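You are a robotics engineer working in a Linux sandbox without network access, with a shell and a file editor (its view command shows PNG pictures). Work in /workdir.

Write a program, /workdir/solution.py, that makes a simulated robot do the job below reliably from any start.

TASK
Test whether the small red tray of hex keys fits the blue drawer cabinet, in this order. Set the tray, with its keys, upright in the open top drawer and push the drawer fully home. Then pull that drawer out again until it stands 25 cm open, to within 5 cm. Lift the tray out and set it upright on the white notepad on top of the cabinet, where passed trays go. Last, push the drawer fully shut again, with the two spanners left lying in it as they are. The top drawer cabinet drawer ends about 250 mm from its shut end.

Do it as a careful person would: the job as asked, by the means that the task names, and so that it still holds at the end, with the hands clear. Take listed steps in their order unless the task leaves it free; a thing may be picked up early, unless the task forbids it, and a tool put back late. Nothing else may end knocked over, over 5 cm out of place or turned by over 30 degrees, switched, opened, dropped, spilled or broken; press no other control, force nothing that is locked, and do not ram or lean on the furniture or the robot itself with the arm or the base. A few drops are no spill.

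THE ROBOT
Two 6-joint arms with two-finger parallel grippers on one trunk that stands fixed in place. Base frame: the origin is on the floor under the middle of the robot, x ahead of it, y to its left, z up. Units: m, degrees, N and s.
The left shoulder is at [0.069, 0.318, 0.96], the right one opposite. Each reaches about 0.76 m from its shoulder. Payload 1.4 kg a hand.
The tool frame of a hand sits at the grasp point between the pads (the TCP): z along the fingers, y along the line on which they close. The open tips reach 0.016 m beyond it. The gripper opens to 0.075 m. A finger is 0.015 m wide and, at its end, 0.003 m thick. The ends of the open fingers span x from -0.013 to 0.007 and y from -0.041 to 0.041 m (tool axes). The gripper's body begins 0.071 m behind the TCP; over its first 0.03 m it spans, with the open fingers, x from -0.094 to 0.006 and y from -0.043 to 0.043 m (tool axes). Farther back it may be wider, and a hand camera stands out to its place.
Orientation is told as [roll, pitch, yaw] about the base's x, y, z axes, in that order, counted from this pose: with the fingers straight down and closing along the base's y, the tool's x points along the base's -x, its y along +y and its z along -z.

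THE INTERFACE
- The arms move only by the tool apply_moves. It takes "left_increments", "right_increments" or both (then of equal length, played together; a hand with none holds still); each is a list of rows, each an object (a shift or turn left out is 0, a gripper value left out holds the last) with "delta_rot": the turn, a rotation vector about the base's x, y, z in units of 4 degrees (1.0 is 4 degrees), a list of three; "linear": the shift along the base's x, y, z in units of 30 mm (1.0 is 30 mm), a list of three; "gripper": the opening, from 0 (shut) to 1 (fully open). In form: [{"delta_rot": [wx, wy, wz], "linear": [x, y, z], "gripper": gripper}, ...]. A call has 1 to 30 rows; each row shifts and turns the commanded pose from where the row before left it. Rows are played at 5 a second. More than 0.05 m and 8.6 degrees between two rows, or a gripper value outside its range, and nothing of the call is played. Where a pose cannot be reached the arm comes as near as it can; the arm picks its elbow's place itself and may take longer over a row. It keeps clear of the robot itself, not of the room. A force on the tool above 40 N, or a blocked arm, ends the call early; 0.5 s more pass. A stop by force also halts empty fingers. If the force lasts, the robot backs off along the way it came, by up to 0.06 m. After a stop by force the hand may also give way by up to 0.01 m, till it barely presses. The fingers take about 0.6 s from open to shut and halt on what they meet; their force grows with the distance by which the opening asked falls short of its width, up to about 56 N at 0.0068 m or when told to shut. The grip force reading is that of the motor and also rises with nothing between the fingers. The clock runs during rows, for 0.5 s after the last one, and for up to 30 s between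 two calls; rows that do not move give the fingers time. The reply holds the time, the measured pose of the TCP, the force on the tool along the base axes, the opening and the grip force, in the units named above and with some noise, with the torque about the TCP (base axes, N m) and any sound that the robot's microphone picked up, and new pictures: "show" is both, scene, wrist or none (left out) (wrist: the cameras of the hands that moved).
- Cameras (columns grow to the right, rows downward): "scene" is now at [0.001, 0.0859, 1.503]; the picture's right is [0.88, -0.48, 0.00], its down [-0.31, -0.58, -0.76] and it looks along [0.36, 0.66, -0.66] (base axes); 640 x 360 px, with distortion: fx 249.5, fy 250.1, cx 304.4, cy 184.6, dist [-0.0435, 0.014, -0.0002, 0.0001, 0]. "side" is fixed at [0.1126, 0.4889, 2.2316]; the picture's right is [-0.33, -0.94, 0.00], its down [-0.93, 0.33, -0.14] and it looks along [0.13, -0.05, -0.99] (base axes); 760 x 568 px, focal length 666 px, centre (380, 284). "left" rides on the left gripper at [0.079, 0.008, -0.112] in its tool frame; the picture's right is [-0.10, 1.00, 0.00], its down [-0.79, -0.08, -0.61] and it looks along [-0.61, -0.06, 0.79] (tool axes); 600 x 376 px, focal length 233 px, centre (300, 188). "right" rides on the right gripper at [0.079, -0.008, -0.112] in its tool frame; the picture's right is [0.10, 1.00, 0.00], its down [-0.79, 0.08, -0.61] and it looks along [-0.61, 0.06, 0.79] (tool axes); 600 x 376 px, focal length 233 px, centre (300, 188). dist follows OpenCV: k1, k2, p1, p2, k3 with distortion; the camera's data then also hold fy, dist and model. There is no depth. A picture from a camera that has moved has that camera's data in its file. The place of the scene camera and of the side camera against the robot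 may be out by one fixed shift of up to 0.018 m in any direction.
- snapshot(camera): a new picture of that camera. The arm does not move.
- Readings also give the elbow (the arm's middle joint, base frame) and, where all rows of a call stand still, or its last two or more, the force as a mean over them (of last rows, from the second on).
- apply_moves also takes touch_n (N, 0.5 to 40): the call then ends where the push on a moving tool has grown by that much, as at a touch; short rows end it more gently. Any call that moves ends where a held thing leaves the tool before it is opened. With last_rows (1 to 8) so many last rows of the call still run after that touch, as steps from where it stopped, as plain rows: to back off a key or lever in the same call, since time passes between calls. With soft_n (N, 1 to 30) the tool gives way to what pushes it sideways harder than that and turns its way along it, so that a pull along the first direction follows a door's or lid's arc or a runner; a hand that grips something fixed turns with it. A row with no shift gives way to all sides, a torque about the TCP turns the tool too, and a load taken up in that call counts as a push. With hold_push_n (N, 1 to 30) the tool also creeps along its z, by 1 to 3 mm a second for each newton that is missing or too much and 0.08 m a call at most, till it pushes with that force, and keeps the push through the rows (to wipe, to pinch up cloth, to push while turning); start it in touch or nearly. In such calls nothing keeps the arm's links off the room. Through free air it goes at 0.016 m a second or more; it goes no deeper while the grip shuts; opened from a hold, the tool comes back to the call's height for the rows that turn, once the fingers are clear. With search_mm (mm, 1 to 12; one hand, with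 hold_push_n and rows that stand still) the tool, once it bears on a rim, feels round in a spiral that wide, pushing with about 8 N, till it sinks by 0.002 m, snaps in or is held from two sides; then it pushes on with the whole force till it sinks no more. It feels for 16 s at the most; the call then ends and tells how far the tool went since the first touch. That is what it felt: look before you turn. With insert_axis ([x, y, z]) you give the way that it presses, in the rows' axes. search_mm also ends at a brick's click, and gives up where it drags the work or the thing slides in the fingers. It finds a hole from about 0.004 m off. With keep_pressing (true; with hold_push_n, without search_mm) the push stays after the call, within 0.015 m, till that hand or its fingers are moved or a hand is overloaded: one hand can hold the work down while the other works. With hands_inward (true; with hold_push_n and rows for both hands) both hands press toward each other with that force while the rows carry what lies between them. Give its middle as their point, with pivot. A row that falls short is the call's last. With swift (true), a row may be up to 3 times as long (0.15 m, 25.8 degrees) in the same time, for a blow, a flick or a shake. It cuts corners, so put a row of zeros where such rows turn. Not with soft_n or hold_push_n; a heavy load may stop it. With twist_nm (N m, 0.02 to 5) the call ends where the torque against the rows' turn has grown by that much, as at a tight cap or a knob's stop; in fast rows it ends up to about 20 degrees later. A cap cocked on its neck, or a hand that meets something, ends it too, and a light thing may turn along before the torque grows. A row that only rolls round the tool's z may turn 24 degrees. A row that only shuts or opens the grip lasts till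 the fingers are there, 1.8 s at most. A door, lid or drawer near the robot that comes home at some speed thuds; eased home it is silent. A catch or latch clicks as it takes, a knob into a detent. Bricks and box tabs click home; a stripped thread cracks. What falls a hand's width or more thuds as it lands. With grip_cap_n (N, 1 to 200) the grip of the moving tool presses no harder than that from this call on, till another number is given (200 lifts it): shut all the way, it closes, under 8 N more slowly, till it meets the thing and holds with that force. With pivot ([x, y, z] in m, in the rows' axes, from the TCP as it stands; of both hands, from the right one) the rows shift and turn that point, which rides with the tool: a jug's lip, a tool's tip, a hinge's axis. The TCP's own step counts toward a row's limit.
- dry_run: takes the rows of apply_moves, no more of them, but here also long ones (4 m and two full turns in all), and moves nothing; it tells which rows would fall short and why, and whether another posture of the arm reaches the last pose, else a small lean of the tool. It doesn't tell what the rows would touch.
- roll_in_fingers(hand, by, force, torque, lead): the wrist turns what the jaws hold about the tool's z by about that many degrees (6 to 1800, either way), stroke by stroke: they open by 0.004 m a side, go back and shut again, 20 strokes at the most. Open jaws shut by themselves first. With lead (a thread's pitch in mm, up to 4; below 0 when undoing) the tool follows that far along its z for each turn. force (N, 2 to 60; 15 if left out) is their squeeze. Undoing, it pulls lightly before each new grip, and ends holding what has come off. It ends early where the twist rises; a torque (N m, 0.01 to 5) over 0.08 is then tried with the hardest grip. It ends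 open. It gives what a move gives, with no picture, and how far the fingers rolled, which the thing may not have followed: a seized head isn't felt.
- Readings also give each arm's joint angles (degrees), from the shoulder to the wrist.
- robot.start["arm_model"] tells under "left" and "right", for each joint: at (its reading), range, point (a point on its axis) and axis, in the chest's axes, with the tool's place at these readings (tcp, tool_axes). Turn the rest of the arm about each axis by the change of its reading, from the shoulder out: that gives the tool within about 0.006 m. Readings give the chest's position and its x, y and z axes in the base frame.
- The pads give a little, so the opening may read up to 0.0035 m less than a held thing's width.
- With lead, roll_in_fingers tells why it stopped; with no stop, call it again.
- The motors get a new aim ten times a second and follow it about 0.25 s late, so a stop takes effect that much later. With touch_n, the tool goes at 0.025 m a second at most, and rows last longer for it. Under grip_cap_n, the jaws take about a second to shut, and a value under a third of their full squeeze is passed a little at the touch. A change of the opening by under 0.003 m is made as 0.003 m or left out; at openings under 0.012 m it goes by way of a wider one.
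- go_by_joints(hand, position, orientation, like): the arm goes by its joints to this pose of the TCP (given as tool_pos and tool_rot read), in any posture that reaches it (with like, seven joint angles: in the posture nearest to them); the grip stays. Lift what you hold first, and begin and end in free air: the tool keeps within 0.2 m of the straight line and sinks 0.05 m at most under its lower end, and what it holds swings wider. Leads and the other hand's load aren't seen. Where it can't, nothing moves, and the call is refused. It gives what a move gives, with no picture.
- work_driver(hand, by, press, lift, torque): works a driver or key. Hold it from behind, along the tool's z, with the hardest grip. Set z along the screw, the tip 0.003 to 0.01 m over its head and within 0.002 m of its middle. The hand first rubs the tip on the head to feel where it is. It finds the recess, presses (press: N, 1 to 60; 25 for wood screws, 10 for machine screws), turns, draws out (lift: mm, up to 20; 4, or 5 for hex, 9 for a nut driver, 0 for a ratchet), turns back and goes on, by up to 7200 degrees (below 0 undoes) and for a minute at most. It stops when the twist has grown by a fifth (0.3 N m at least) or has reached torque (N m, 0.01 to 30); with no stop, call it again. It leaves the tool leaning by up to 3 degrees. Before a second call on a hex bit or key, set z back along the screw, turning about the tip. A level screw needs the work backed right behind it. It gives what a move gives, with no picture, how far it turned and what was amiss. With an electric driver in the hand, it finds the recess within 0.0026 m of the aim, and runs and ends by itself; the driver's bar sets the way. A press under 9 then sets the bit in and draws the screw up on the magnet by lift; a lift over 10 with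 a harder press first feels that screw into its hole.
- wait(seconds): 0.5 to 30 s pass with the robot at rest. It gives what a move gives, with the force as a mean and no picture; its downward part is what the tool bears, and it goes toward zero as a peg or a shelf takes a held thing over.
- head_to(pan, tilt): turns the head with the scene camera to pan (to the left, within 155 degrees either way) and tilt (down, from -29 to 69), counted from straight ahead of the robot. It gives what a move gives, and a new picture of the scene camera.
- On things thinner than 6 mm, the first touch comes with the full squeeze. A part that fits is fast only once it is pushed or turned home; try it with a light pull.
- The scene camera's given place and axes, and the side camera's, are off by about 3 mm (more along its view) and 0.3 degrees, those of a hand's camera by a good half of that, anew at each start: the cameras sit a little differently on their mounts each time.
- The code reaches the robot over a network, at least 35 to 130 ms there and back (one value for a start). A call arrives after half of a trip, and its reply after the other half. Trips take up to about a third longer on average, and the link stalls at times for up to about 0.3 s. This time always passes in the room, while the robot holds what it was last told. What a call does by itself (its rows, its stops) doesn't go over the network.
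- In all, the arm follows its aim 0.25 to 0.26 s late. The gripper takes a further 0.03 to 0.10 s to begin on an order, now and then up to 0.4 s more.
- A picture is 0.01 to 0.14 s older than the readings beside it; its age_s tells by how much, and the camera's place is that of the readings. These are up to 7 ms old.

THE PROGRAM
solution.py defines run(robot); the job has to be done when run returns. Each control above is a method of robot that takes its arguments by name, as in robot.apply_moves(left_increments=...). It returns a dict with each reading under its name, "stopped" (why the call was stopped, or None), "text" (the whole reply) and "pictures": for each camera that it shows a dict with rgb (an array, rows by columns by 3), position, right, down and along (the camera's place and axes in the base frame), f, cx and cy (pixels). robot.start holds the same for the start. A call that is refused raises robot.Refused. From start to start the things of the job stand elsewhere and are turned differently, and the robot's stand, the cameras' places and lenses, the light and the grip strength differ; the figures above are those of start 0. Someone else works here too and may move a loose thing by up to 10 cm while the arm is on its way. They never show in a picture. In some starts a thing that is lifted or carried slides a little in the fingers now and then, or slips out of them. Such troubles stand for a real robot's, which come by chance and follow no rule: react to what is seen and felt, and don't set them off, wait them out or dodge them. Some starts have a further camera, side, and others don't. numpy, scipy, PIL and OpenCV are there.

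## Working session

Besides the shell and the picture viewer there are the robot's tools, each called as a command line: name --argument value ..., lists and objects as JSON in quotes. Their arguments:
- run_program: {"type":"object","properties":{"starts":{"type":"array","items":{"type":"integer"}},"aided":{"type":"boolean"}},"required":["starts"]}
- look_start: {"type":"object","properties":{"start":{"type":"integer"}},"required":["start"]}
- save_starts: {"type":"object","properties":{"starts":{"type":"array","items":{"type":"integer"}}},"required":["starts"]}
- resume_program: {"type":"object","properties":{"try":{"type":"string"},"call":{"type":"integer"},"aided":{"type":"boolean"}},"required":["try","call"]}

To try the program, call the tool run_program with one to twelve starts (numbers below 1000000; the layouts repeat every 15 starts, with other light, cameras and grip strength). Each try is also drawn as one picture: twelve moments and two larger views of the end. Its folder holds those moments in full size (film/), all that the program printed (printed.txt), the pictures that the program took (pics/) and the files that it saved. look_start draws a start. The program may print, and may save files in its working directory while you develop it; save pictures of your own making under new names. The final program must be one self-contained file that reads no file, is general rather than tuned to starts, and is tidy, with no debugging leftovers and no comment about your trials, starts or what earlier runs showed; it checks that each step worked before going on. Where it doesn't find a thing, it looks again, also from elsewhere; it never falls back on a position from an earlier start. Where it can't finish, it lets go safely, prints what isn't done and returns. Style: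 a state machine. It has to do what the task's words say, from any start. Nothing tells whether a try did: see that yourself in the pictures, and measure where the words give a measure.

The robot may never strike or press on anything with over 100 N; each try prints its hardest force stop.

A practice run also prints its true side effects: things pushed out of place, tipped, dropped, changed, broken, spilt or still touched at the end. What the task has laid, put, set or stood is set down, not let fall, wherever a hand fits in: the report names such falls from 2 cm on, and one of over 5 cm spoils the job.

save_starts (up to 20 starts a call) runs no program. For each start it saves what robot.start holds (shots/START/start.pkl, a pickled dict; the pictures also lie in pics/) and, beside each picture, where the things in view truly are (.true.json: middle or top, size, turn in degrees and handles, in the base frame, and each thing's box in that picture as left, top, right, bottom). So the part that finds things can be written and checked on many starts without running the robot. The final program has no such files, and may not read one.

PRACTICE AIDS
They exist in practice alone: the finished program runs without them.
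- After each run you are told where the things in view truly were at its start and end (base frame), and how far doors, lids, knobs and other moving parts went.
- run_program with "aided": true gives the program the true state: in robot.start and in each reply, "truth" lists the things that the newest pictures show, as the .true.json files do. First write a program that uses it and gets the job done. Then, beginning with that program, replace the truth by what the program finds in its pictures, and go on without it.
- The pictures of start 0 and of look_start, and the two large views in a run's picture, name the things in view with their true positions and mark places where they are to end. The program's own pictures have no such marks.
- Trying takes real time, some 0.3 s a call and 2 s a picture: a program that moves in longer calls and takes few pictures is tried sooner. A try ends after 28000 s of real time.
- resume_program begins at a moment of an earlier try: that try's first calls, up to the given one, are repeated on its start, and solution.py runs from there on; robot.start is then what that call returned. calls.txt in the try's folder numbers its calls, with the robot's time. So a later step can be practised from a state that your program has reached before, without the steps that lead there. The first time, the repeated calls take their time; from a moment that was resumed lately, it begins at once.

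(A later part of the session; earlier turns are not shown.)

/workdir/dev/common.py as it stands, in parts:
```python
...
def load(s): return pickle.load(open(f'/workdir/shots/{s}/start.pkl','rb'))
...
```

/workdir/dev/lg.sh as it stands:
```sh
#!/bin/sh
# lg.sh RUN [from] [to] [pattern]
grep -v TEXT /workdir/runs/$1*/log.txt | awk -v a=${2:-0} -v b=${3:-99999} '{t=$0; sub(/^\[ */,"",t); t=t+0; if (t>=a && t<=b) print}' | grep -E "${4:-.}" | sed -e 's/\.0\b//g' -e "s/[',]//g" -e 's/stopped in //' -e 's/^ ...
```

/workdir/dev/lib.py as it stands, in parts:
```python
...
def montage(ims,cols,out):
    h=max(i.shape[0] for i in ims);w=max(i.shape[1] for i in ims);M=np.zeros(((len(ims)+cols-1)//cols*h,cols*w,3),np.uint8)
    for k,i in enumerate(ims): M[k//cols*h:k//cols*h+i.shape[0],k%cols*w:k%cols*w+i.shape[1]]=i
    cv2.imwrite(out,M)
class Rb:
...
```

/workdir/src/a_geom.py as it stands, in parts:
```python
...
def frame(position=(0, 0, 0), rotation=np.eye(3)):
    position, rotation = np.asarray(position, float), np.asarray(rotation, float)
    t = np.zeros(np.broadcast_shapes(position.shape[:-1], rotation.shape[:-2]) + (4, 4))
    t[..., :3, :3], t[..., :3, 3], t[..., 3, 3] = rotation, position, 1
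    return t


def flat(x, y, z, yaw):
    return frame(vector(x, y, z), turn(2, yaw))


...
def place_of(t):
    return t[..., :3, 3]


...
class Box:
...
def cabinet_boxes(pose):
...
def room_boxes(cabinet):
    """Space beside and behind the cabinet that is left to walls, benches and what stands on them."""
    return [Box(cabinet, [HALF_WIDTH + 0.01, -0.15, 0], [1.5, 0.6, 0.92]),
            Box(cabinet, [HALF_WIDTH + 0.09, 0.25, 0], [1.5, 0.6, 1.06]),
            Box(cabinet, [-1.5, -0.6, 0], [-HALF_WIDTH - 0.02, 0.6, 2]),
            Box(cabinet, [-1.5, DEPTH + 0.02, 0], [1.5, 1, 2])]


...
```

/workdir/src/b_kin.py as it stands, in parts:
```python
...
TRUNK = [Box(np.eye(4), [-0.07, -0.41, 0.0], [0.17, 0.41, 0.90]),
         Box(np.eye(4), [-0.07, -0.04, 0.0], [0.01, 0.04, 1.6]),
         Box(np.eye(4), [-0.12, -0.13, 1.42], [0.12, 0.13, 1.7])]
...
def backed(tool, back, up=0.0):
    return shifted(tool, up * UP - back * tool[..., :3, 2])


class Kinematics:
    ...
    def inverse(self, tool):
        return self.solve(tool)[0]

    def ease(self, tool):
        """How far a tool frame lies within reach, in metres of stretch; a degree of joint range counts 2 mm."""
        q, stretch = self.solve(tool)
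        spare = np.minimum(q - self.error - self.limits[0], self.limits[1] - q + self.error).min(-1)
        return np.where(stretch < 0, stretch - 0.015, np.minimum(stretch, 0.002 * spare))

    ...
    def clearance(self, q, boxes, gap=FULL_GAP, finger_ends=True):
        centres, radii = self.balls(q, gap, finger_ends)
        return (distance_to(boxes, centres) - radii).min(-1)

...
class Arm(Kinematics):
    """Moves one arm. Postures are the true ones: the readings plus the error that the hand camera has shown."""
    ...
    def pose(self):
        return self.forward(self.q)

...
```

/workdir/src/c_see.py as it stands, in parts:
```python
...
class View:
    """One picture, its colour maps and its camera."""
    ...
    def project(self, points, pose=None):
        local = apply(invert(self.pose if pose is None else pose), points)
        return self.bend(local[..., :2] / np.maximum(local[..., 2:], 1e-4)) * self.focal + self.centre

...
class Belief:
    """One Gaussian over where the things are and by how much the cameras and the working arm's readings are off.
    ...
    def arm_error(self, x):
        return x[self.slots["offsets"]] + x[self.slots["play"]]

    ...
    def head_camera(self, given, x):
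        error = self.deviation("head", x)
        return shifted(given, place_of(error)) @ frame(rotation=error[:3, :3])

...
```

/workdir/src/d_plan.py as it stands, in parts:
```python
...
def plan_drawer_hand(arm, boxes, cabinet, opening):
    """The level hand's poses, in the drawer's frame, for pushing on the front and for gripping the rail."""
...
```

run_program --starts '[1,0]' --aided true

```text
start 1: the program ran to its end; ended at 142 s after 55 calls; force stops 0; side effects: none; picture: runs/009_start1/film.png
truly, at the start (base frame, m): hex key tray middle [0.579, -0.374, 0.969], turned -135.0 degrees; top drawer cabinet drawer inside top [0.643, -0.077, 0.837], turned -135.0 degrees; top drawer cabinet drawer middle [0.577, -0.011, 0.863], slid to 0.25 (shut 0.0, open 0.375); notepad middle [0.774, -0.262, 0.964], turned -170.0 degrees; paint brush middle [0.403, -0.474, 0.868], turned -45.0 degrees; blank flange middle [0.304, -0.544, 0.871], turned -135.0 degrees; 6 mm hex key middle [0.575, -0.373, 0.967], turned -135.0 degrees; 5 mm hex key middle [0.585, -0.375, 0.966], turned -135.0 degrees; 4 mm hex key middle [0.595, -0.376, 0.966], turned -135.0 degrees; adjustable spanner middle [0.603, 0.062, 0.845], turned -147.0 degrees; grease tin middle [0.177, -0.601, 0.877], turned -135.0 degrees; spanner middle [0.678, -0.105, 0.841], turned -103.0 degrees; bronze bush middle [0.057, -0.665, 0.87], turned -135.0 degrees
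truly, at the end (base frame, m): hex key tray middle [0.585, -0.09, 0.846], turned -145.0 degrees; top drawer cabinet drawer inside top [0.643, -0.077, 0.837], turned -135.0 degrees; top drawer cabinet drawer middle [0.577, -0.011, 0.863], slid to 0.25 (shut 0.0, open 0.375); notepad middle [0.774, -0.262, 0.964], turned -170.0 degrees; grease tin middle [0.177, -0.601, 0.877], turned -135.0 degrees; blank flange middle [0.304, -0.544, 0.871], turned -135.0 degrees; paint brush middle [0.403, -0.474, 0.868], turned -45.0 degrees; bronze bush middle [0.057, -0.665, 0.87], turned -135.0 degrees; bronze bush middle [0.099, -0.707, 0.87], turned -135.0 degrees; bronze bush middle [0.141, -0.75, 0.87], turned -135.0 degrees
truly, parts that move: top drawer cabinet drawer slides from 0 (shut) to 375 (open) mm: 250 at the start, 250 to 250 on the way, 250 at the end; second drawer cabinet drawer slides from 0 (shut) to 375 (open) mm: 0 at the start, 0 to 0 on the way, 0 at the end; third drawer cabinet drawer slides from 0 (shut) to 375 (open) mm: 0 at the start, 0 to 0 on the way, 0 at the end; fourth drawer cabinet drawer slides from 0 (shut) to 375 (open) mm: 0 at the start, 0 to 0 on the way, 0 at the end
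While trying to push the drawer home: there is no free way for the arm.
While trying to push the drawer home: there is no free way for the arm.
While trying to push the drawer home: there is no free way for the arm.
While trying to push the drawer home: there is no free way for the arm.
While trying to push the drawer home: there is no free way for the arm.
While trying to push the drawer home: there is no free way for the arm.
Not done: could not push the drawer home, so the job ends there.
{'FOLD': 1, 'LOOK': 8, 'STOW': 1, 'PUSH': 7, 'PULL': 0, 'PASS': 0, 'NUDGE': 0, 'DONE': 0} cpu 38

start 0: the program ran to its end; ended at 500 s after 138 calls; force stops 0; side effects: none; picture: runs/009_start0/film.png
truly, at the start (base frame, m): hex key tray middle [0.434, 0.687, 0.969], turned -45.0 degrees; top drawer cabinet drawer inside top [0.218, 0.784, 0.837], turned -45.0 degrees; top drawer cabinet drawer middle [0.152, 0.718, 0.863], slid to 0.25 (shut 0.0, open 0.375); notepad middle [0.301, 0.895, 0.964], turned -91.0 degrees; adjustable spanner middle [0.079, 0.744, 0.845], turned -57.0 degrees; spanner middle [0.247, 0.82, 0.841], turned -13.0 degrees; 6 mm hex key middle [0.433, 0.683, 0.967], turned -45.0 degrees; 5 mm hex key middle [0.435, 0.693, 0.966], turned -45.0 degrees; 4 mm hex key middle [0.436, 0.703, 0.966], turned -45.0 degrees; second drawer cabinet drawer middle [0.329, 0.895, 0.755], slid to 0.0 (shut 0.0, open 0.375); third drawer cabinet drawer middle [0.329, 0.895, 0.647], slid to 0.0 (shut 0.0, open 0.375); paint brush middle [0.615, 0.544, 0.868], turned 45.0 degrees
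truly, at the end (base frame, m): hex key tray middle [0.291, 0.982, 0.846], turned -55.0 degrees; top drawer cabinet drawer middle [0.315, 0.881, 0.863], slid to 0.0194 (shut 0.0, open 0.375); notepad middle [0.301, 0.895, 0.964], turned -91.0 degrees
truly, parts that move: top drawer cabinet drawer slides from 0 (shut) to 375 (open) mm: 250 at the start, 19.4 to 250 on the way, 19.4 at the end; second drawer cabinet drawer slides from 0 (shut) to 375 (open) mm: 0 at the start, 0 to 0 on the way, 0 at the end; third drawer cabinet drawer slides from 0 (shut) to 375 (open) mm: 0 at the start, 0 to 0 on the way, 0 at the end; fourth drawer cabinet drawer slides from 0 (shut) to 375 (open) mm: 0 at the start, 0 to 0 on the way, 0 at the end
Not done: could not push the drawer home, so the job ends there.
{'FOLD': 1, 'LOOK': 9, 'STOW': 2, 'PUSH': 7, 'PULL': 0, 'PASS': 0, 'NUDGE': 0, 'DONE': 0} cpu 64
```

```bash
cd /workdir && dev/lg.sh 009_start0 30 260 | sed -e 's/| pad[^|]*//' | cut -c1-175
```

```text
[34.3] #10 l n4 tip [265.5 -652 1056.9] lag [-0.3 -1.4 -0.1] F [-0.1 -0.4 2] gap 0.0183 q [-120 -45 115 70 -0 -0] 
[40.1] #11 l n25 tip [450.4 -395.2 1075.1] lag [2.7 2.4 2.3] F [0.2 -1.5 -1.4] gap 0.0183 q [-24 -30 107 61 -2 -2] 
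[45.7] #12 l n25 tip [276.8 27.6 1012.3] lag [0.5 4.1 1.3] F [-0.4 -5.2 -1.8] gap 0.0183 q [37 19 83 29 -7 -5] 
[46.8] #13 l n3 tip [280.5 29.4 1016.9] lag [2.2 2.2 -1] F [-1.4 -3.5 -2.2] gap 0.0183 q [37 19 82 29 -6 -6] 
[46.8] fit006 W [tray] {cab: 0.98 pad: 1 tra: 0.99} tray [222.3 53.9 960.1] y1 t0 err[2 -1 0] 1 T0 | open 250.1 (250) dq [-1 0.8 -0.4 0.3 -1.7 1]
[49.2] #15 l n7 tip [280.8 44.1 990.1] lag [-1.2 1.5 -5.6] F [0.1 -3.2 0.3] gap 0.0183 q [38 23 83 25 -6 -5] 
[49.2] fit007 W [tray] {cab: 0.95 pad: 1 tra: 1} tray [222 54.2 960.1] y1 t0.1 err[1 -0 0] 1 T0 | open 250 (250) dq [-1.2 0.9 -0.4 0.2 -1.7 0.9]
[50.8] #17 l n3 tip [280 45.6 990.5] lag [-1.5 2.8 -1.4] F [-0.3 -4.4 -1.7] gap 0.0183 q [38 23 83 25 -6 -5] 
[50.8] fit008 W [tray] {cab: 0.96 pad: 1 tra: 1} tray [222.3 54.3 960.1] y1 t0.1 err[2 -0 0] 1 T0 | open 250 (250) dq [-1.2 0.9 -0.5 0.3 -1.7 0.8]
[53] #19 l n6 tip [280.1 54 968.5] lag [-1.2 0.8 -7.7] F [1.3 0.8 3.1] gap 0.0183 q [38 25 84 21 -6 -5] 
[53] fit009 W [tray] {cab: 0.92 pad: 1 tra: 1} tray [222.5 53.2 960.2] y0 t0.1 err[2 -1 0] 0 T0 | open 250 (250) dq [-1.2 0.8 -0.3 0.3 -1.6 1]
[54.9] #21 l n4 tip [280.9 52.9 968] lag [-1.3 0.8 -7.2] F [0.7 -1.1 1.2] gap 0.0027 q [38 25 84 21 -6 -5] 
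[59.9] #22 l n22 tip [278 53.1 968.9] lag [-2.9 -1.7 -1.8] F [0.1 -0.1 0] gap 0.0027 q [42 25 85 21 8 7] 
[64.8] #23 l n22 tip [272.6 46 968.8] lag [-2.4 1.7 -1.6] F [1 -5.5 -1.6] gap 0.0027 q [46 27 81 27 22 20] 
[69.7] #24 l n22 tip [267 42.4 969.1] lag [-1.8 1.4 -1.7] F [2.2 -4 -0.5] gap 0.0027 q [49 32 72 38 35 36] 
[69.7] >> set_down 
[71.3] #25 l n5 tip [267.8 45 969.3] lag [-2.8 -1.2 -12.2] F [-0.6 0.7 4.1] gap 0.0027 q [49 32 72 37 36 37] 
[72.8] #26 l n4 tip [268.3 47.9 967.8] lag [-3.1 -3.8 -10.6] F [-0.5 3.2 3.1] gap 0.0176 q [49 32 73 35 36 37] 
[76] #27 l n13 tip [249.8 28 1010.6] lag [-1.9 -0.6 11.1] F [0.4 1 -3.2] gap 0.0176 q [52 28 69 45 38 39] 
[76] >> look 
[82] #28 l n26 tip [441.7 -392.6 1088.2] lag [-2.8 -1.7 -1.4] F [-0.4 1.9 1.7] gap 0.0176 q [-16 -30 104 65 8 9] 
[87.8] #29 l n26 tip [268.7 -649.7 1065.3] lag [-0.9 0.6 -0.6] F [1.7 0.4 -0.7] gap 0.0176 q [-121 -46 114 71 -0 0] 
[88.8] fit013 S [tray] {cab: 0.99 dra: 1 pad: 0.95 tra: 1} tray [225.6 90.9 960] y135 t0 err[1 0 0] -0 T0 | open 250.1 (250) 
[88.8] >> stow tray [225.6 90.9 960] y135 t0 err[1 0 0] -0 T0 | open 250.1 (250)
[88.8] >> take 
[107] #31 l n4 tip [265.7 -648.5 1065] lag [0.3 1 -0.3] F [0.1 -0.2 -1.2] gap 0.0748 q [-121 -45 114 71 -1 -0] 
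[112.2] #32 l n22 tip [429 -610.8 1106.7] lag [0.8 2.2 2] F [-0.8 0.7 -3] gap 0.0748 q [-98 -31 104 69 -40 -48] 
[117.1] #33 l n22 tip [567.4 -243.9 1097.8] lag [0.1 1.6 -0.3] F [-6.2 -1.8 -5.6] gap 0.0748 q [-22 12 70 65 -41 -48] 
[122.1] #34 l n22 tip [275.4 44.8 1012] lag [-1.2 1.2 -4.9] F [1.2 0.2 0.3] gap 0.0748 q [30 41 45 63 -41 -48] 
[123.2] #35 l n3 tip [273.3 44.1 1007.3] lag [-3.2 -0 5.2] F [4 8.6 3.6] gap 0.0748 q [30 41 47 62 -42 -49] 
[124.4] #36 l n3 tip [273 44.2 1008.5] lag [-3.5 -0.8 8.1] F [1.6 2.5 0.1] gap 0.0748 q [30 41 47 62 -42 -48] 
[124.4] fit014 W [tray] {cab: 0.99 pad: 0.98 tra: 0.99} tray [224.7 90.1 960] y135 t0 err[1 -1 0] 0 T0 | open 250.1 (250) dq [-1.2 0.4 0.3 0.2 -1.2 1.1]
[126.7] #38 l n6 tip [259.2 55.2 984.8] lag [-1.4 0.8 -7.8] F [1.3 -0.8 0.8] gap 0.0748 q [32 41 53 55 -41 -46] 
[126.7] fit015 W [tray] {cab: 0.99 pad: 1 tra: 1} tray [224.3 90.1 960] y135 t0 err[0 -1 0] 0 T0 | open 250.1 (250) dq [-1.2 0.3 0.3 0.2 -1.1 1]
[129] #40 l n6 tip [252.2 61.5 960.7] lag [-1.1 0.5 -6.1] F [0.6 0.6 1.5] gap 0.0748 q [33 41 58 49 -40 -45] 
[129] fit016 W [tray] {cab: 0.95 pad: 0.98 tra: 1} tray [223.7 90.2 960] y135 t0 err[-0 -0 0] 0 T0 | open 250.1 (250) dq [-1.2 0.3 0.3 0.3 -1.1 1]
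[129] fit017 W [tray] {cab: 0.94 pad: 1 tra: 1} tray [223.5 90.3 960] y135 t0 err[-1 -0 0] 0 T0 | open 250.1 (250) dq [-1.2 0.3 0.3 0.3 -1.1 1]
[131.1] #43 l n3 tip [251.6 63.6 963.9] lag [-1.6 2 9.5] F [0.7 3.8 -0.5] gap 0.0748 q [33 41 57 48 -40 -45] 
[131.1] fit018 W [tray] {cab: 0.94 pad: 0.98 tra: 1} tray [223.6 90.7 960] y135 t0 err[-1 0 0] 0 T0 | open 250.1 (250) dq [-1.1 0.4 0.3 0.3 -1 1]
[133.2] #45 l n4 tip [251.5 62.3 964] lag [-1.8 3.1 8.3] F [0.6 -1.2 0] gap 0.0629 q [33 41 57 49 -40 -45] 
[133.2] >> carry 
[134.9] #46 l n6 tip [252.7 57.7 987.4] lag [0.6 3.1 2.8] F [-1.6 -5.6 -3.1] gap 0.0629 q [33 43 48 58 -40 -45] 
[134.9] fit019 W [tray] {cab: 0.99 pad: 1 tra: 0.98} tray [223.5 84.6 983.3] y135 t1.6 err[1 -0 0] 0 T2 | open 250.1 (250) dq [-1 0.3 0.3 0.3 -1.1 0.9]
[139.6] #48 l n18 tip [101.5 -8.2 978.7] lag [-3.5 1 9.4] F [1.1 4.6 -0.2] gap 0.0629 q [49 29 72 49 -40 -46] 
[143.9] #49 l n18 tip [-50.6 -77.8 987.1] lag [-2.9 2.7 4.1] F [2 -6.9 -2.9] gap 0.0629 q [69 26 75 46 -39 -43] 
[148.4] #50 l n20 tip [-49.3 -78.2 849.1] lag [-0.7 0.3 -2.2] F [-0.4 0.5 1.6] gap 0.0629 q [69 33 98 17 -39 -44] 
[149.6] #51 l n3 tip [-51.2 -78.4 848.9] lag [-3.8 1.9 9.5] F [-0.4 2.8 -1.8] gap 0.0629 q [69 33 98 16 -39 -44] 
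[149.6] fit020 W [tray] {cab: 1 dra: 0.61 tra: 0.99} tray [-86.4 -76.9 837.7] y170 t1.6 err[-2 -4 -1] 0 T1 | open 250.1 (250) dq [-1.1 0.7 1.1 0.4 -1.2 1.1]
[149.6] >> set_down 
[152] #53 l n7 tip [-51 -78.6 839.6] lag [1.3 0.6 -8] F [0.3 -0.6 1.6] gap 0.0629 q [69 34 100 13 -40 -44] 
[153.5] #54 l n4 tip [-50.6 -78.5 839.5] lag [0.9 0.5 -7.9] F [0.8 -0.8 2.8] gap 0.0749 q [68 33 100 13 -40 -44] 
[156.7] #55 l n13 tip [-23.7 -83.7 884.2] lag [0.3 2.2 9.3] F [-1.3 -0.3 -2] gap 0.0749 q [65 27 98 24 -42 -47] 
[156.7] >> look 
[162.1] #56 l n22 tip [331.6 -180.9 1029.9] lag [0.4 -2.4 -0.1] F [0.4 0.8 1.2] gap 0.0749 q [17 -12 105 52 -23 -28] 
[167.1] #57 l n22 tip [390.6 -455.5 1063.3] lag [-0 0.6 -1.7] F [-0.1 -1.6 0] gap 0.0749 q [-35 -46 115 70 -1 -1] 
[172] #58 l n22 tip [270.4 -647.4 1061.8] lag [0.2 -0.2 -0.2] F [-0.7 0.1 -1.1] gap 0.0749 q [-121 -46 115 70 -1 -1] 
[173] fit024 S [tray] {cab: 0.99 dra: 1 pad: 0.94 tra: 0.58} tray [-132.5 -56.7 837] y84 t0 err[-43 12 0] -86 T0 | open 250.1 (250) 
[173] fit025 S [tray] {cab: 0.99 dra: 1 pad: 0.94 tra: 1} tray [-89.8 -68.3 837] y169 t0 err[-1 0 -0] -1 T0 | open 250.2 (250) 
[173] >> push tray [-89.8 -68.3 837] y169 t0 err[-1 0 -0] -1 T0 | open 250.2 (250)
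[177.8] #60 l n4 tip [269.6 -647 1061.8] lag [0.4 -0 -0.2] F [-0.7 0.8 -0.7] gap 0 q [-121 -46 115 70 -1 -1] 
[185.3] #61 l n30 tip [483 -255.1 1123.4] lag [1.7 2.5 -0.3] F [-0.1 0.1 -1.1] gap 0 q [-4 -17 96 48 -2 -1] 
[191.8] #62 l n30 tip [29.9 16.6 1069.4] lag [-1.5 0.6 -5.2] F [1.1 -0.2 0.7] gap 0 q [83 19 99 -15 43 -53] 
[198.4] #63 l n30 tip [-230.8 -288 867.4] lag [-1.1 1.8 -5.8] F [3.5 -0.6 2.4] gap 0 q [134 62 100 -72 74 -89] 
[198.4] fit026 W [] {dra: 1} tray [-89.7 -68.4 837] y169 t0 err[-1 0 0] -1 T0 | open 250.1 (250) dq [-0.9 1.6 0.5 0 -1.7 1.8]
[199.9] #65 l n3 tip [-232.1 -287.4 865] lag [-0.3 1.4 7.4] F [-2.1 -0.9 -4] gap 0 q [134 63 99 -70 74 -89] 
[202.4] #66 l n10 tip [-231.5 -248.5 864.1] lag [-0.2 2.3 -1.2] F [-0.1 -0.9 -0.7] gap 0 q [129 63 99 -71 69 -89] 
[206.2] #67 l n16 tip [-230.6 -148.8 861.3] lag [-0.8 12.5 -0.1] F [6.4 -5.9 2.2] gap 0 q [117 66 92 -66 57 -90] 
[209.9] #68 l n16 tip [-230.6 -36.9 859.7] lag [0.2 10.8 1.9] F [5.5 -6.7 1.8] gap 0 q [105 73 73 -55 46 -90] 
[211.4] #69 l n26 tip [-230.7 -36.9 859.8] lag [0.4 70.9 2.2] F [-1.8 1.3 -0.8] gap 0 q [106 74 72 -54 47 -90] {touch_n: 10} row 4 (left hand): the force on the tool changed b
[212.8] #70 l n4 tip [-230.4 -37.4 860.5] lag [0 1.1 10.3] F [-3.5 1.1 -1] gap 0 q [105 73 75 -57 45 -90] 
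[212.8] >> look 
[221.1] #71 l n30 tip [160.7 90.9 1060.8] lag [2.5 -1.2 7.7] F [-0.7 1.8 -1.4] gap 0 q [64 24 95 -14 30 -56] 
[227.7] #72 l n30 tip [528.6 -304.7 1129.5] lag [-2.6 -2.3 1.2] F [0.9 1.1 0.3] gap 0 q [-14 -18 97 45 0 -0] 
[234.2] #73 l n30 tip [270.8 -648.3 1057.5] lag [-0.6 -1.7 1] F [-1.5 -0.4 1.5] gap 0 q [-120 -46 116 70 0 -0] 
[235.3] >> push pad [-21.6 108.9 960] y-46 t0 err[-1 1 -0] 0 T0 | open 35.9 (36.2)
[238.9] #75 l n4 tip [270.8 -648 1057.3] lag [-0.7 -1.8 1.2] F [-1.3 -0.8 1.6] gap 0 q [-120 -46 116 70 -0 -0] 
[246.3] #76 l n29 tip [514 -273.7 1121.3] lag [0.6 2.2 3.8] F [-0.6 -1.3 -1.2] gap 0 q [-9 -16 97 45 -1 -0] 
[252.6] #77 l n29 tip [132.9 79.2 1062.3] lag [-2.6 1.2 -3] F [0.4 -0.1 1.1] gap 0 q [68 23 96 -16 32 -56] 
[259] #78 l n29 tip [-231.3 -72.8 866.3] lag [0.2 1 -5.6] F [4.4 -2 2.4] gap 0 q [109 69 82 -61 49 -89] 
[259] fit030 W [] {dra: 1} pad [-21.6 108.9 960] y-46 t0 err[-1 1 -0] 0 T0 | open 35.9 (36.2) dq [-1 1.3 0.4 -0.1 -1.5 1.9]
```

```bash
cd /workdir && dev/lg.sh 009_start0 259 600 'touch|>> push' | sed -e 's/pad[^|]*|//' | cut -c1-150; grep -h TEXT runs/009_start0/log.txt | cut -c1-200 | sort | uniq -c | sort -rn | head -3;  dev/lg.sh 009_start1 20 130 | sed -e 's/| pad[^|]*//' | cut -c1-150
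```

```text
[265.4] #83 l n24 tip [-231.9 -33.1 866.8] lag [1 67.2 -5.1] F [-2.1 -0.3 -0.4] gap 0 q [105 74 72 -56 46 -90] {touch_n: 10} row 3 (left hand): the fo
[289.2] >> push  open 33.5 (33.7)
[318] #96 l n23 tip [-231 -31 867.2] lag [0.1 65.1 -5.4] F [-1.8 -0.9 -0.8] gap 0 q [105 74 72 -56 46 -90] {touch_n: 10} row 3 (left hand): the force 
[341.8] >> push  open 31.6 (31.7)
[371.7] #109 l n23 tip [-230 -19.8 866.1] lag [-0.5 53.9 -4.6] F [-1.5 0.1 -0.8] gap 0 q [104 75 69 -55 46 -90] {touch_n: 10} row 8 (left hand): the f
[395.6] >> push  open 20.5 (19.7)
[425.1] #121 l n17 tip [-232.9 -20.9 866.2] lag [1.6 10 -5.8] F [-1.7 0.6 -0.8] gap 0 q [104 74 71 -55 43 -90] {touch_n: 10} row 15 (left hand): the f
[449.3] >> push  open 20.1 (19.4)
[476.1] #133 l n17 tip [-230.5 -52.4 867.5] lag [-0.3 41.9 -5.3] F [0.7 -0.1 0.1] gap 0 q [107 71 78 -59 47 -90] {touch_n: 10} row 4 (left hand): the 
      1 [ 476.1]    TEXT ["stopped in row 4 (left hand): the force on the tool changed by as much as was asked; the commanded pose now lies on the row's line, as far along as the tool got"]
      1 [ 425.1]    TEXT ["stopped in row 15 (left hand): the force on the tool changed by as much as was asked; the commanded pose now lies on the row's line, as far along as the tool got"]
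      1 [ 371.7]    TEXT ["stopped in row 8 (left hand): the force on the tool changed by as much as was asked; the commanded pose now lies on the row's line, as far along as the tool got"]
[20.8] #7 r n3 tip [577 -119.5 1058.9] lag [-0.4 1.2 -0.9] F [1.8 0.6 1.7] gap 0.075 q [-50 -46 115 70 0 -0] 
[21.9] fit005 S [tray] {cab: 0.99 dra: 0.98 pad: 1 tra: 1} tray [255.9 136.1 960] y0 t0 err[1 0 -0] 0 T0 | open 250.1 (250) 
[21.9] >> stow tray [255.9 136.1 960] y0 t0 err[1 0 -0] 0 T0 | open 250.1 (250)
[21.9] >> take 
[33] #9 r n4 tip [575.5 -117.5 1058.4] lag [-0.3 1.2 -0.4] F [0.8 -0.4 1] gap 0.075 q [-50 -46 115 70 0 -0] 
[38.6] #10 r n25 tip [282.9 139.2 1012.2] lag [-3.3 -1.6 -3.2] F [3.3 -10.9 -5.3] gap 0.075 q [-23 38 50 67 -45 -58] 
[39.9] #11 r n3 tip [282.7 135.3 1006.8] lag [-2.9 -1.8 7.1] F [0.4 1.1 -0.9] gap 0.075 q [-23 37 53 66 -45 -58] 
[41.1] #12 r n3 tip [282.4 135.8 1014.1] lag [-0.8 -1.2 3.5] F [1.8 -1.9 -2.1] gap 0.075 q [-23 37 51 67 -45 -58] 
[41.1] fit006 W [tray] {cab: 1 dra: 1 pad: 0.98 tra: 0.98} tray [255.2 134.9 960] y-0 t0 err[-0 -1 0] -0 T0 | open 249.9 (250) dq [-1.3 0.8 -0.2 2.6 -
[44] #14 r n8 tip [265.5 134.5 985.7] lag [-1.8 -0.9 5.4] F [-0.7 4.5 1.1] gap 0.075 q [-20 36 60 58 -44 -54] 
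[44] fit007 W [tray] {cab: 1 dra: 1 pad: 0.84 tra: 0.99} tray [255 135 960] y-0 t0.1 err[-0 -1 0] -0 T0 | open 249.7 (250) dq [-1.4 0.7 -0.2 2.8 -2.7 
[46.5] #16 r n6 tip [254.5 135 966.2] lag [-1.3 -0.7 3.2] F [-1.4 4.8 1.3] gap 0.075 q [-19 35 66 51 -43 -52] 
[46.5] fit008 W [tray] {cab: 1 pad: 0.64 tra: 1} tray [255.4 134.8 960] y0 t0.1 err[0 -1 0] 0 T0 | open 249.7 (250) dq [-1.3 0.6 -0.1 2.7 -2.6 -1.1]
[48.8] #18 r n4 tip [254.4 134.9 966.4] lag [-1.3 -0.6 3.2] F [-1.1 2.8 0.9] gap 0.0628 q [-19 35 66 51 -43 -52] 
[48.8] >> carry 
[50.6] #19 r n6 tip [257.9 133.1 988.3] lag [-1.7 2.5 2.3] F [1.9 -6.6 -3.9] gap 0.0628 q [-19 37 58 58 -43 -52] 
[50.6] fit009 W [tray] {cab: 1 dra: 1 pad: 0.73 tra: 0.98} tray [256.7 131.8 982.5] y0 t1.3 err[-0 -1 0] 0 T1 | open 249.6 (250) dq [-1.1 0.6 -0.1 2.7
[55.1] #21 r n16 tip [154.4 33.2 978.5] lag [-2.5 -0.8 10.1] F [-3.4 3.8 -0.8] gap 0.0628 q [0 27 77 37 -29 -28] 
[59] #22 r n16 tip [54 -65.1 987.5] lag [-5.3 -1.4 4.6] F [6 -2.4 -3.1] gap 0.0628 q [19 29 73 31 -12 -10] 
[63.6] #23 r n20 tip [54.9 -65.9 846.8] lag [-3.8 -1.1 1] F [-0.2 0.4 0.6] gap 0.0628 q [20 36 95 1 -11 -10] 
[65.1] #24 r n4 tip [51 -65.4 851] lag [-8.7 -0.2 16.4] F [-0.9 1.5 -2.3] gap 0.0628 q [20 36 95 1 -11 -10] 
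[65.1] fit010 W [tray] {cab: 0.9 dra: 0.54 tra: 0.99} tray [54.3 -65.7 841.3] y-10 t1.3 err[-0 -5 -2] -0 T1 | open 249.6 (250) dq [-1.2 0.7 0.2 2.6 -2
[65.1] >> set_down 
[67.7] #26 r n7 tip [49.7 -65.8 841.3] lag [-2.8 -1.6 -5.9] F [3.5 -1.6 2.3] gap 0.0628 q [20 37 96 -3 -12 -10] 
[69.4] #27 r n4 tip [48.4 -66.9 839.4] lag [-1.6 -0.5 -3.9] F [2.3 -1.6 1.7] gap 0.0747 q [20 37 97 -3 -12 -10] 
[72.6] #28 r n13 tip [74.9 -71.1 884.8] lag [2.6 -0.1 4.2] F [-5.2 0.8 -0.9] gap 0.0747 q [19 28 101 2 -13 -11] 
[72.6] >> look 
[76.8] #29 r n17 tip [307.4 -7 1040.5] lag [2.4 -2 -0.6] F [-2.8 3 1] gap 0.0747 q [-6 -10 106 37 -11 -9] 
[80.8] #30 r n17 tip [580.9 -109.3 1058.5] lag [1.1 -2.6 -2] F [-1.4 -0.1 1.8] gap 0.0747 q [-50 -45 115 70 0 0] 
[82] fit014 S [tray] {cab: 0.99 dra: 0.98 pad: 1 tra: 1} tray [50.2 -60.7 837] y170 t0 err[0 -0 -0] 0 T0 | open 249.8 (250) 
[82] >> push tray [50.2 -60.7 837] y170 t0 err[0 -0 -0] 0 T0 | open 249.8 (250)
[86.8] #32 r n4 tip [581.8 -110.3 1057.4] lag [-0.1 -1.5 -0.9] F [-0.4 0.6 -0.4] gap 0 q [-50 -45 115 70 0 0] 
[86.8] !! TROUBLE push there is no free way for the arm
[86.8] >> let_go tray [50.2 -60.7 837] y170 t0 err[0 -0 -0] 0 T0 | open 249.8 (250)
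[89.7] #33 r n8 tip [581.2 -129.6 1080.8] lag [-1.3 -2.1 2.3] F [-0.2 0.6 -2.1] gap 0 q [-51 -46 109 77 -0 -0] 
[89.7] >> look 
[91.1] #34 r n4 tip [581.4 -108.3 1055.5] lag [-0.5 1.1 -0.7] F [-0.1 0.8 1.1] gap 0 q [-50 -45 115 70 0 0] 
[92.3] fit018 S [tray] {cab: 0.99 dra: 0.98 pad: 1 tra: 1} tray [50.1 -60.7 837] y171 t0 err[-0 -0 -0] 1 T0 | open 249.9 (250) 
[92.3] >> push tray [50.1 -60.7 837] y171 t0 err[-0 -0 -0] 1 T0 | open 249.9 (250)
[96.7] #36 r n4 tip [581.1 -108.1 1055.3] lag [-0.5 1.1 -0.5] F [-0.3 0.3 1.9] gap 0 q [-50 -45 115 70 0 0] 
[96.7] !! TROUBLE push there is no free way for the arm
[96.7] >> let_go tray [50.1 -60.7 837] y171 t0 err[-0 -0 -0] 1 T0 | open 249.9 (250)
[99.7] #37 r n8 tip [579.8 -127.4 1078.5] lag [-0.5 -1.7 2.6] F [1 0.6 -1.5] gap 0 q [-50 -45 109 77 0 0] 
[99.7] >> look 
[101.2] #38 r n4 tip [580.7 -108.5 1056.3] lag [-0.1 1.5 -1.6] F [-0.5 -1.1 1.8] gap 0 q [-50 -44 115 70 0 0] 
[102.3] fit022 S [tray] {cab: 0.99 dra: 0.98 pad: 1 tra: 1} tray [50.2 -60.8 837] y170 t0 err[-0 -0 -0] 0 T0 | open 250 (250) 
[102.3] >> push tray [50.2 -60.8 837] y170 t0 err[-0 -0 -0] 0 T0 | open 250 (250)
[106.9] #40 r n4 tip [580.5 -108.3 1056] lag [-0.2 1.6 -1.3] F [-1.5 -0.5 1.2] gap 0 q [-50 -44 115 70 0 0] 
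[106.9] !! TROUBLE push there is no free way for the arm
[106.9] >> let_go tray [50.2 -60.8 837] y170 t0 err[-0 -0 -0] 0 T0 | open 250 (250)
[109.7] #41 r n8 tip [578.8 -127 1079.5] lag [0 -2.5 2.3] F [1.7 0.6 -1.9] gap 0 q [-49 -45 109 77 1 1] 
[109.7] >> look 
[111.2] #42 r n4 tip [580 -109.2 1057.8] lag [0.2 0.9 -0.9] F [-2.3 -0.7 0.8] gap 0 q [-50 -45 115 70 0 0] 
[112.3] fit026 S [tray] {cab: 0.99 dra: 0.98 pad: 1 tra: 1} tray [50.1 -60.9 837] y170 t0 err[-0 -0 -0] 0 T0 | open 250 (250) 
[112.3] >> push tray [50.1 -60.9 837] y170 t0 err[-0 -0 -0] 0 T0 | open 250 (250)
[116.8] #44 r n4 tip [579.8 -108.9 1057.5] lag [0.1 0.9 -0.6] F [-1.5 -0.6 1.1] gap 0 q [-50 -45 115 70 0 0] 
[116.8] !! TROUBLE push there is no free way for the arm
[116.8] >> let_go tray [50.1 -60.9 837] y170 t0 err[-0 -0 -0] 0 T0 | open 250 (250)
[119.7] #45 r n8 tip [578.8 -128.5 1081.2] lag [-0.8 -1.9 1.9] F [2.3 0.1 -2.1] gap 0 q [-50 -46 109 77 0 -0] 
[119.7] >> look 
[121.1] #46 r n4 tip [579.5 -106.4 1055.7] lag [-0.5 0.1 -1] F [-2.3 -0.3 1.2] gap 0 q [-50 -44 115 70 -0 1] 
[122.3] fit030 S [tray] {cab: 0.99 dra: 0.98 pad: 1 tra: 1} tray [50.1 -60.8 837] y171 t0 err[-0 -0 -0] 1 T0 | open 250 (250) 
[122.3] >> push tray [50.1 -60.8 837] y171 t0 err[-0 -0 -0] 1 T0 | open 250 (250)
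[126.8] #48 r n4 tip [579.4 -106.3 1055.5] lag [-0.5 0.2 -0.8] F [-1.6 -0.2 0.7] gap 0 q [-51 -44 115 70 -1 0] 
[126.8] !! TROUBLE push there is no free way for the arm
[126.8] >> let_go tray [50.1 -60.8 837] y171 t0 err[-0 -0 -0] 1 T0 | open 250 (250)
[129.8] #49 r n8 tip [577.8 -125.6 1078.1] lag [-0.2 -1.9 3.2] F [0.2 -0.1 -2.1] gap 0 q [-51 -46 109 76 -1 0] 
[129.8] >> look 
```

```bash
cd /workdir && cat > dev/t1.py <<'E'
exec(open('/workdir/dev/lib.py').read())
f=pickle.load(open('runs/009_start0/fit024.pkl','rb'));b=Belief();b.mean,b.cov,b.anchors=f['mean'],f['cov'],f['anchors']
v=View(f['pic']);v.pose=b.head_camera(v.pose,b.mean)
p=v.project(place_of(b.pose('tray'))[None])[0].astype(int)
c=lambda im:cv2.resize(im[p[1]-40:p[1]+40,p[0]-60:p[0]+60],None,fx=3,fy=3,interpolation=cv2.INTER_NEAREST)
solid = cv2.morphologyEx(v.red.astype(np.uint8), cv2.MORPH_CLOSE, np.ones((7, 7), np.uint8))
montage([c(np.ascontiguousarray(f['pic']['rgb'][...,::-1])),c(cv2.cvtColor(np.uint8(v.red*255),8)),c(cv2.cvtColor(solid*255,8))],3,'dev/z.png')
f=pickle.load(open('runs/009_start1/fit014.pkl','rb'));b=Belief();b.mean,b.cov,b.anchors=f['mean'],f['cov'],f['anchors']
a=Arm(Rb(f['start']),'right');o=Arm(Rb(f['start']),'left');a.error=b.arm_error(b.mean)
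C=b.pose('cabinet');idle=[Box(flat(*o.base,50), [-0.22, -0.06, -0.1], [0.24, 0.06, 0.4])]
boxes=TRUNK+idle+cabinet_boxes(C)+room_boxes(C)
push,grip=plan_drawer_hand(a,boxes,C,.25);T=b.pose('drawer')@frame([0,-.04,0])@push
allb=boxes+b.boxes()
for back,up in itertools.product((0,.05,.1),(0,.05,.12)):
    t=backed(T,back,up);q=a.inverse(t);cl=[a.clearance(q,[x],0) for x in allb];print(back,up,q,round(a.ease(t)*1000),round(min(cl)*1000),int(np.argmin(cl)))
E
python dev/t1.py
```

```text
0 0 [ 64.2  78.6  60.5 -49.1  74.5 -90. ] 22 27 0
0 0.05 [ 64.2  70.7  64.4 -45.1  74.5 -90. ] 22 -1 30
0 0.12 [ 64.2  61.7  65.1 -36.9  74.5 -90. ] 22 52 29
0.05 0 [ 69.2  76.1  66.3 -52.4  79.5 -90. ] 12 -1 0
0.05 0.05 [ 69.2  68.1  70.  -48.1  79.5 -90. ] 12 18 0
0.05 0.12 [ 69.2  59.   70.6 -39.6  79.5 -90. ] 12 61 0
0.1 0 [ 74.5  74.7  69.6 -54.3  84.7 -90. ] 1 -37 0
0.1 0.05 [ 74.5  66.7  73.1 -49.8  84.7 -90. ] 1 -20 0
0.1 0.12 [ 74.5  57.4  73.8 -41.2  84.7 -90. ] 1 45 0
```

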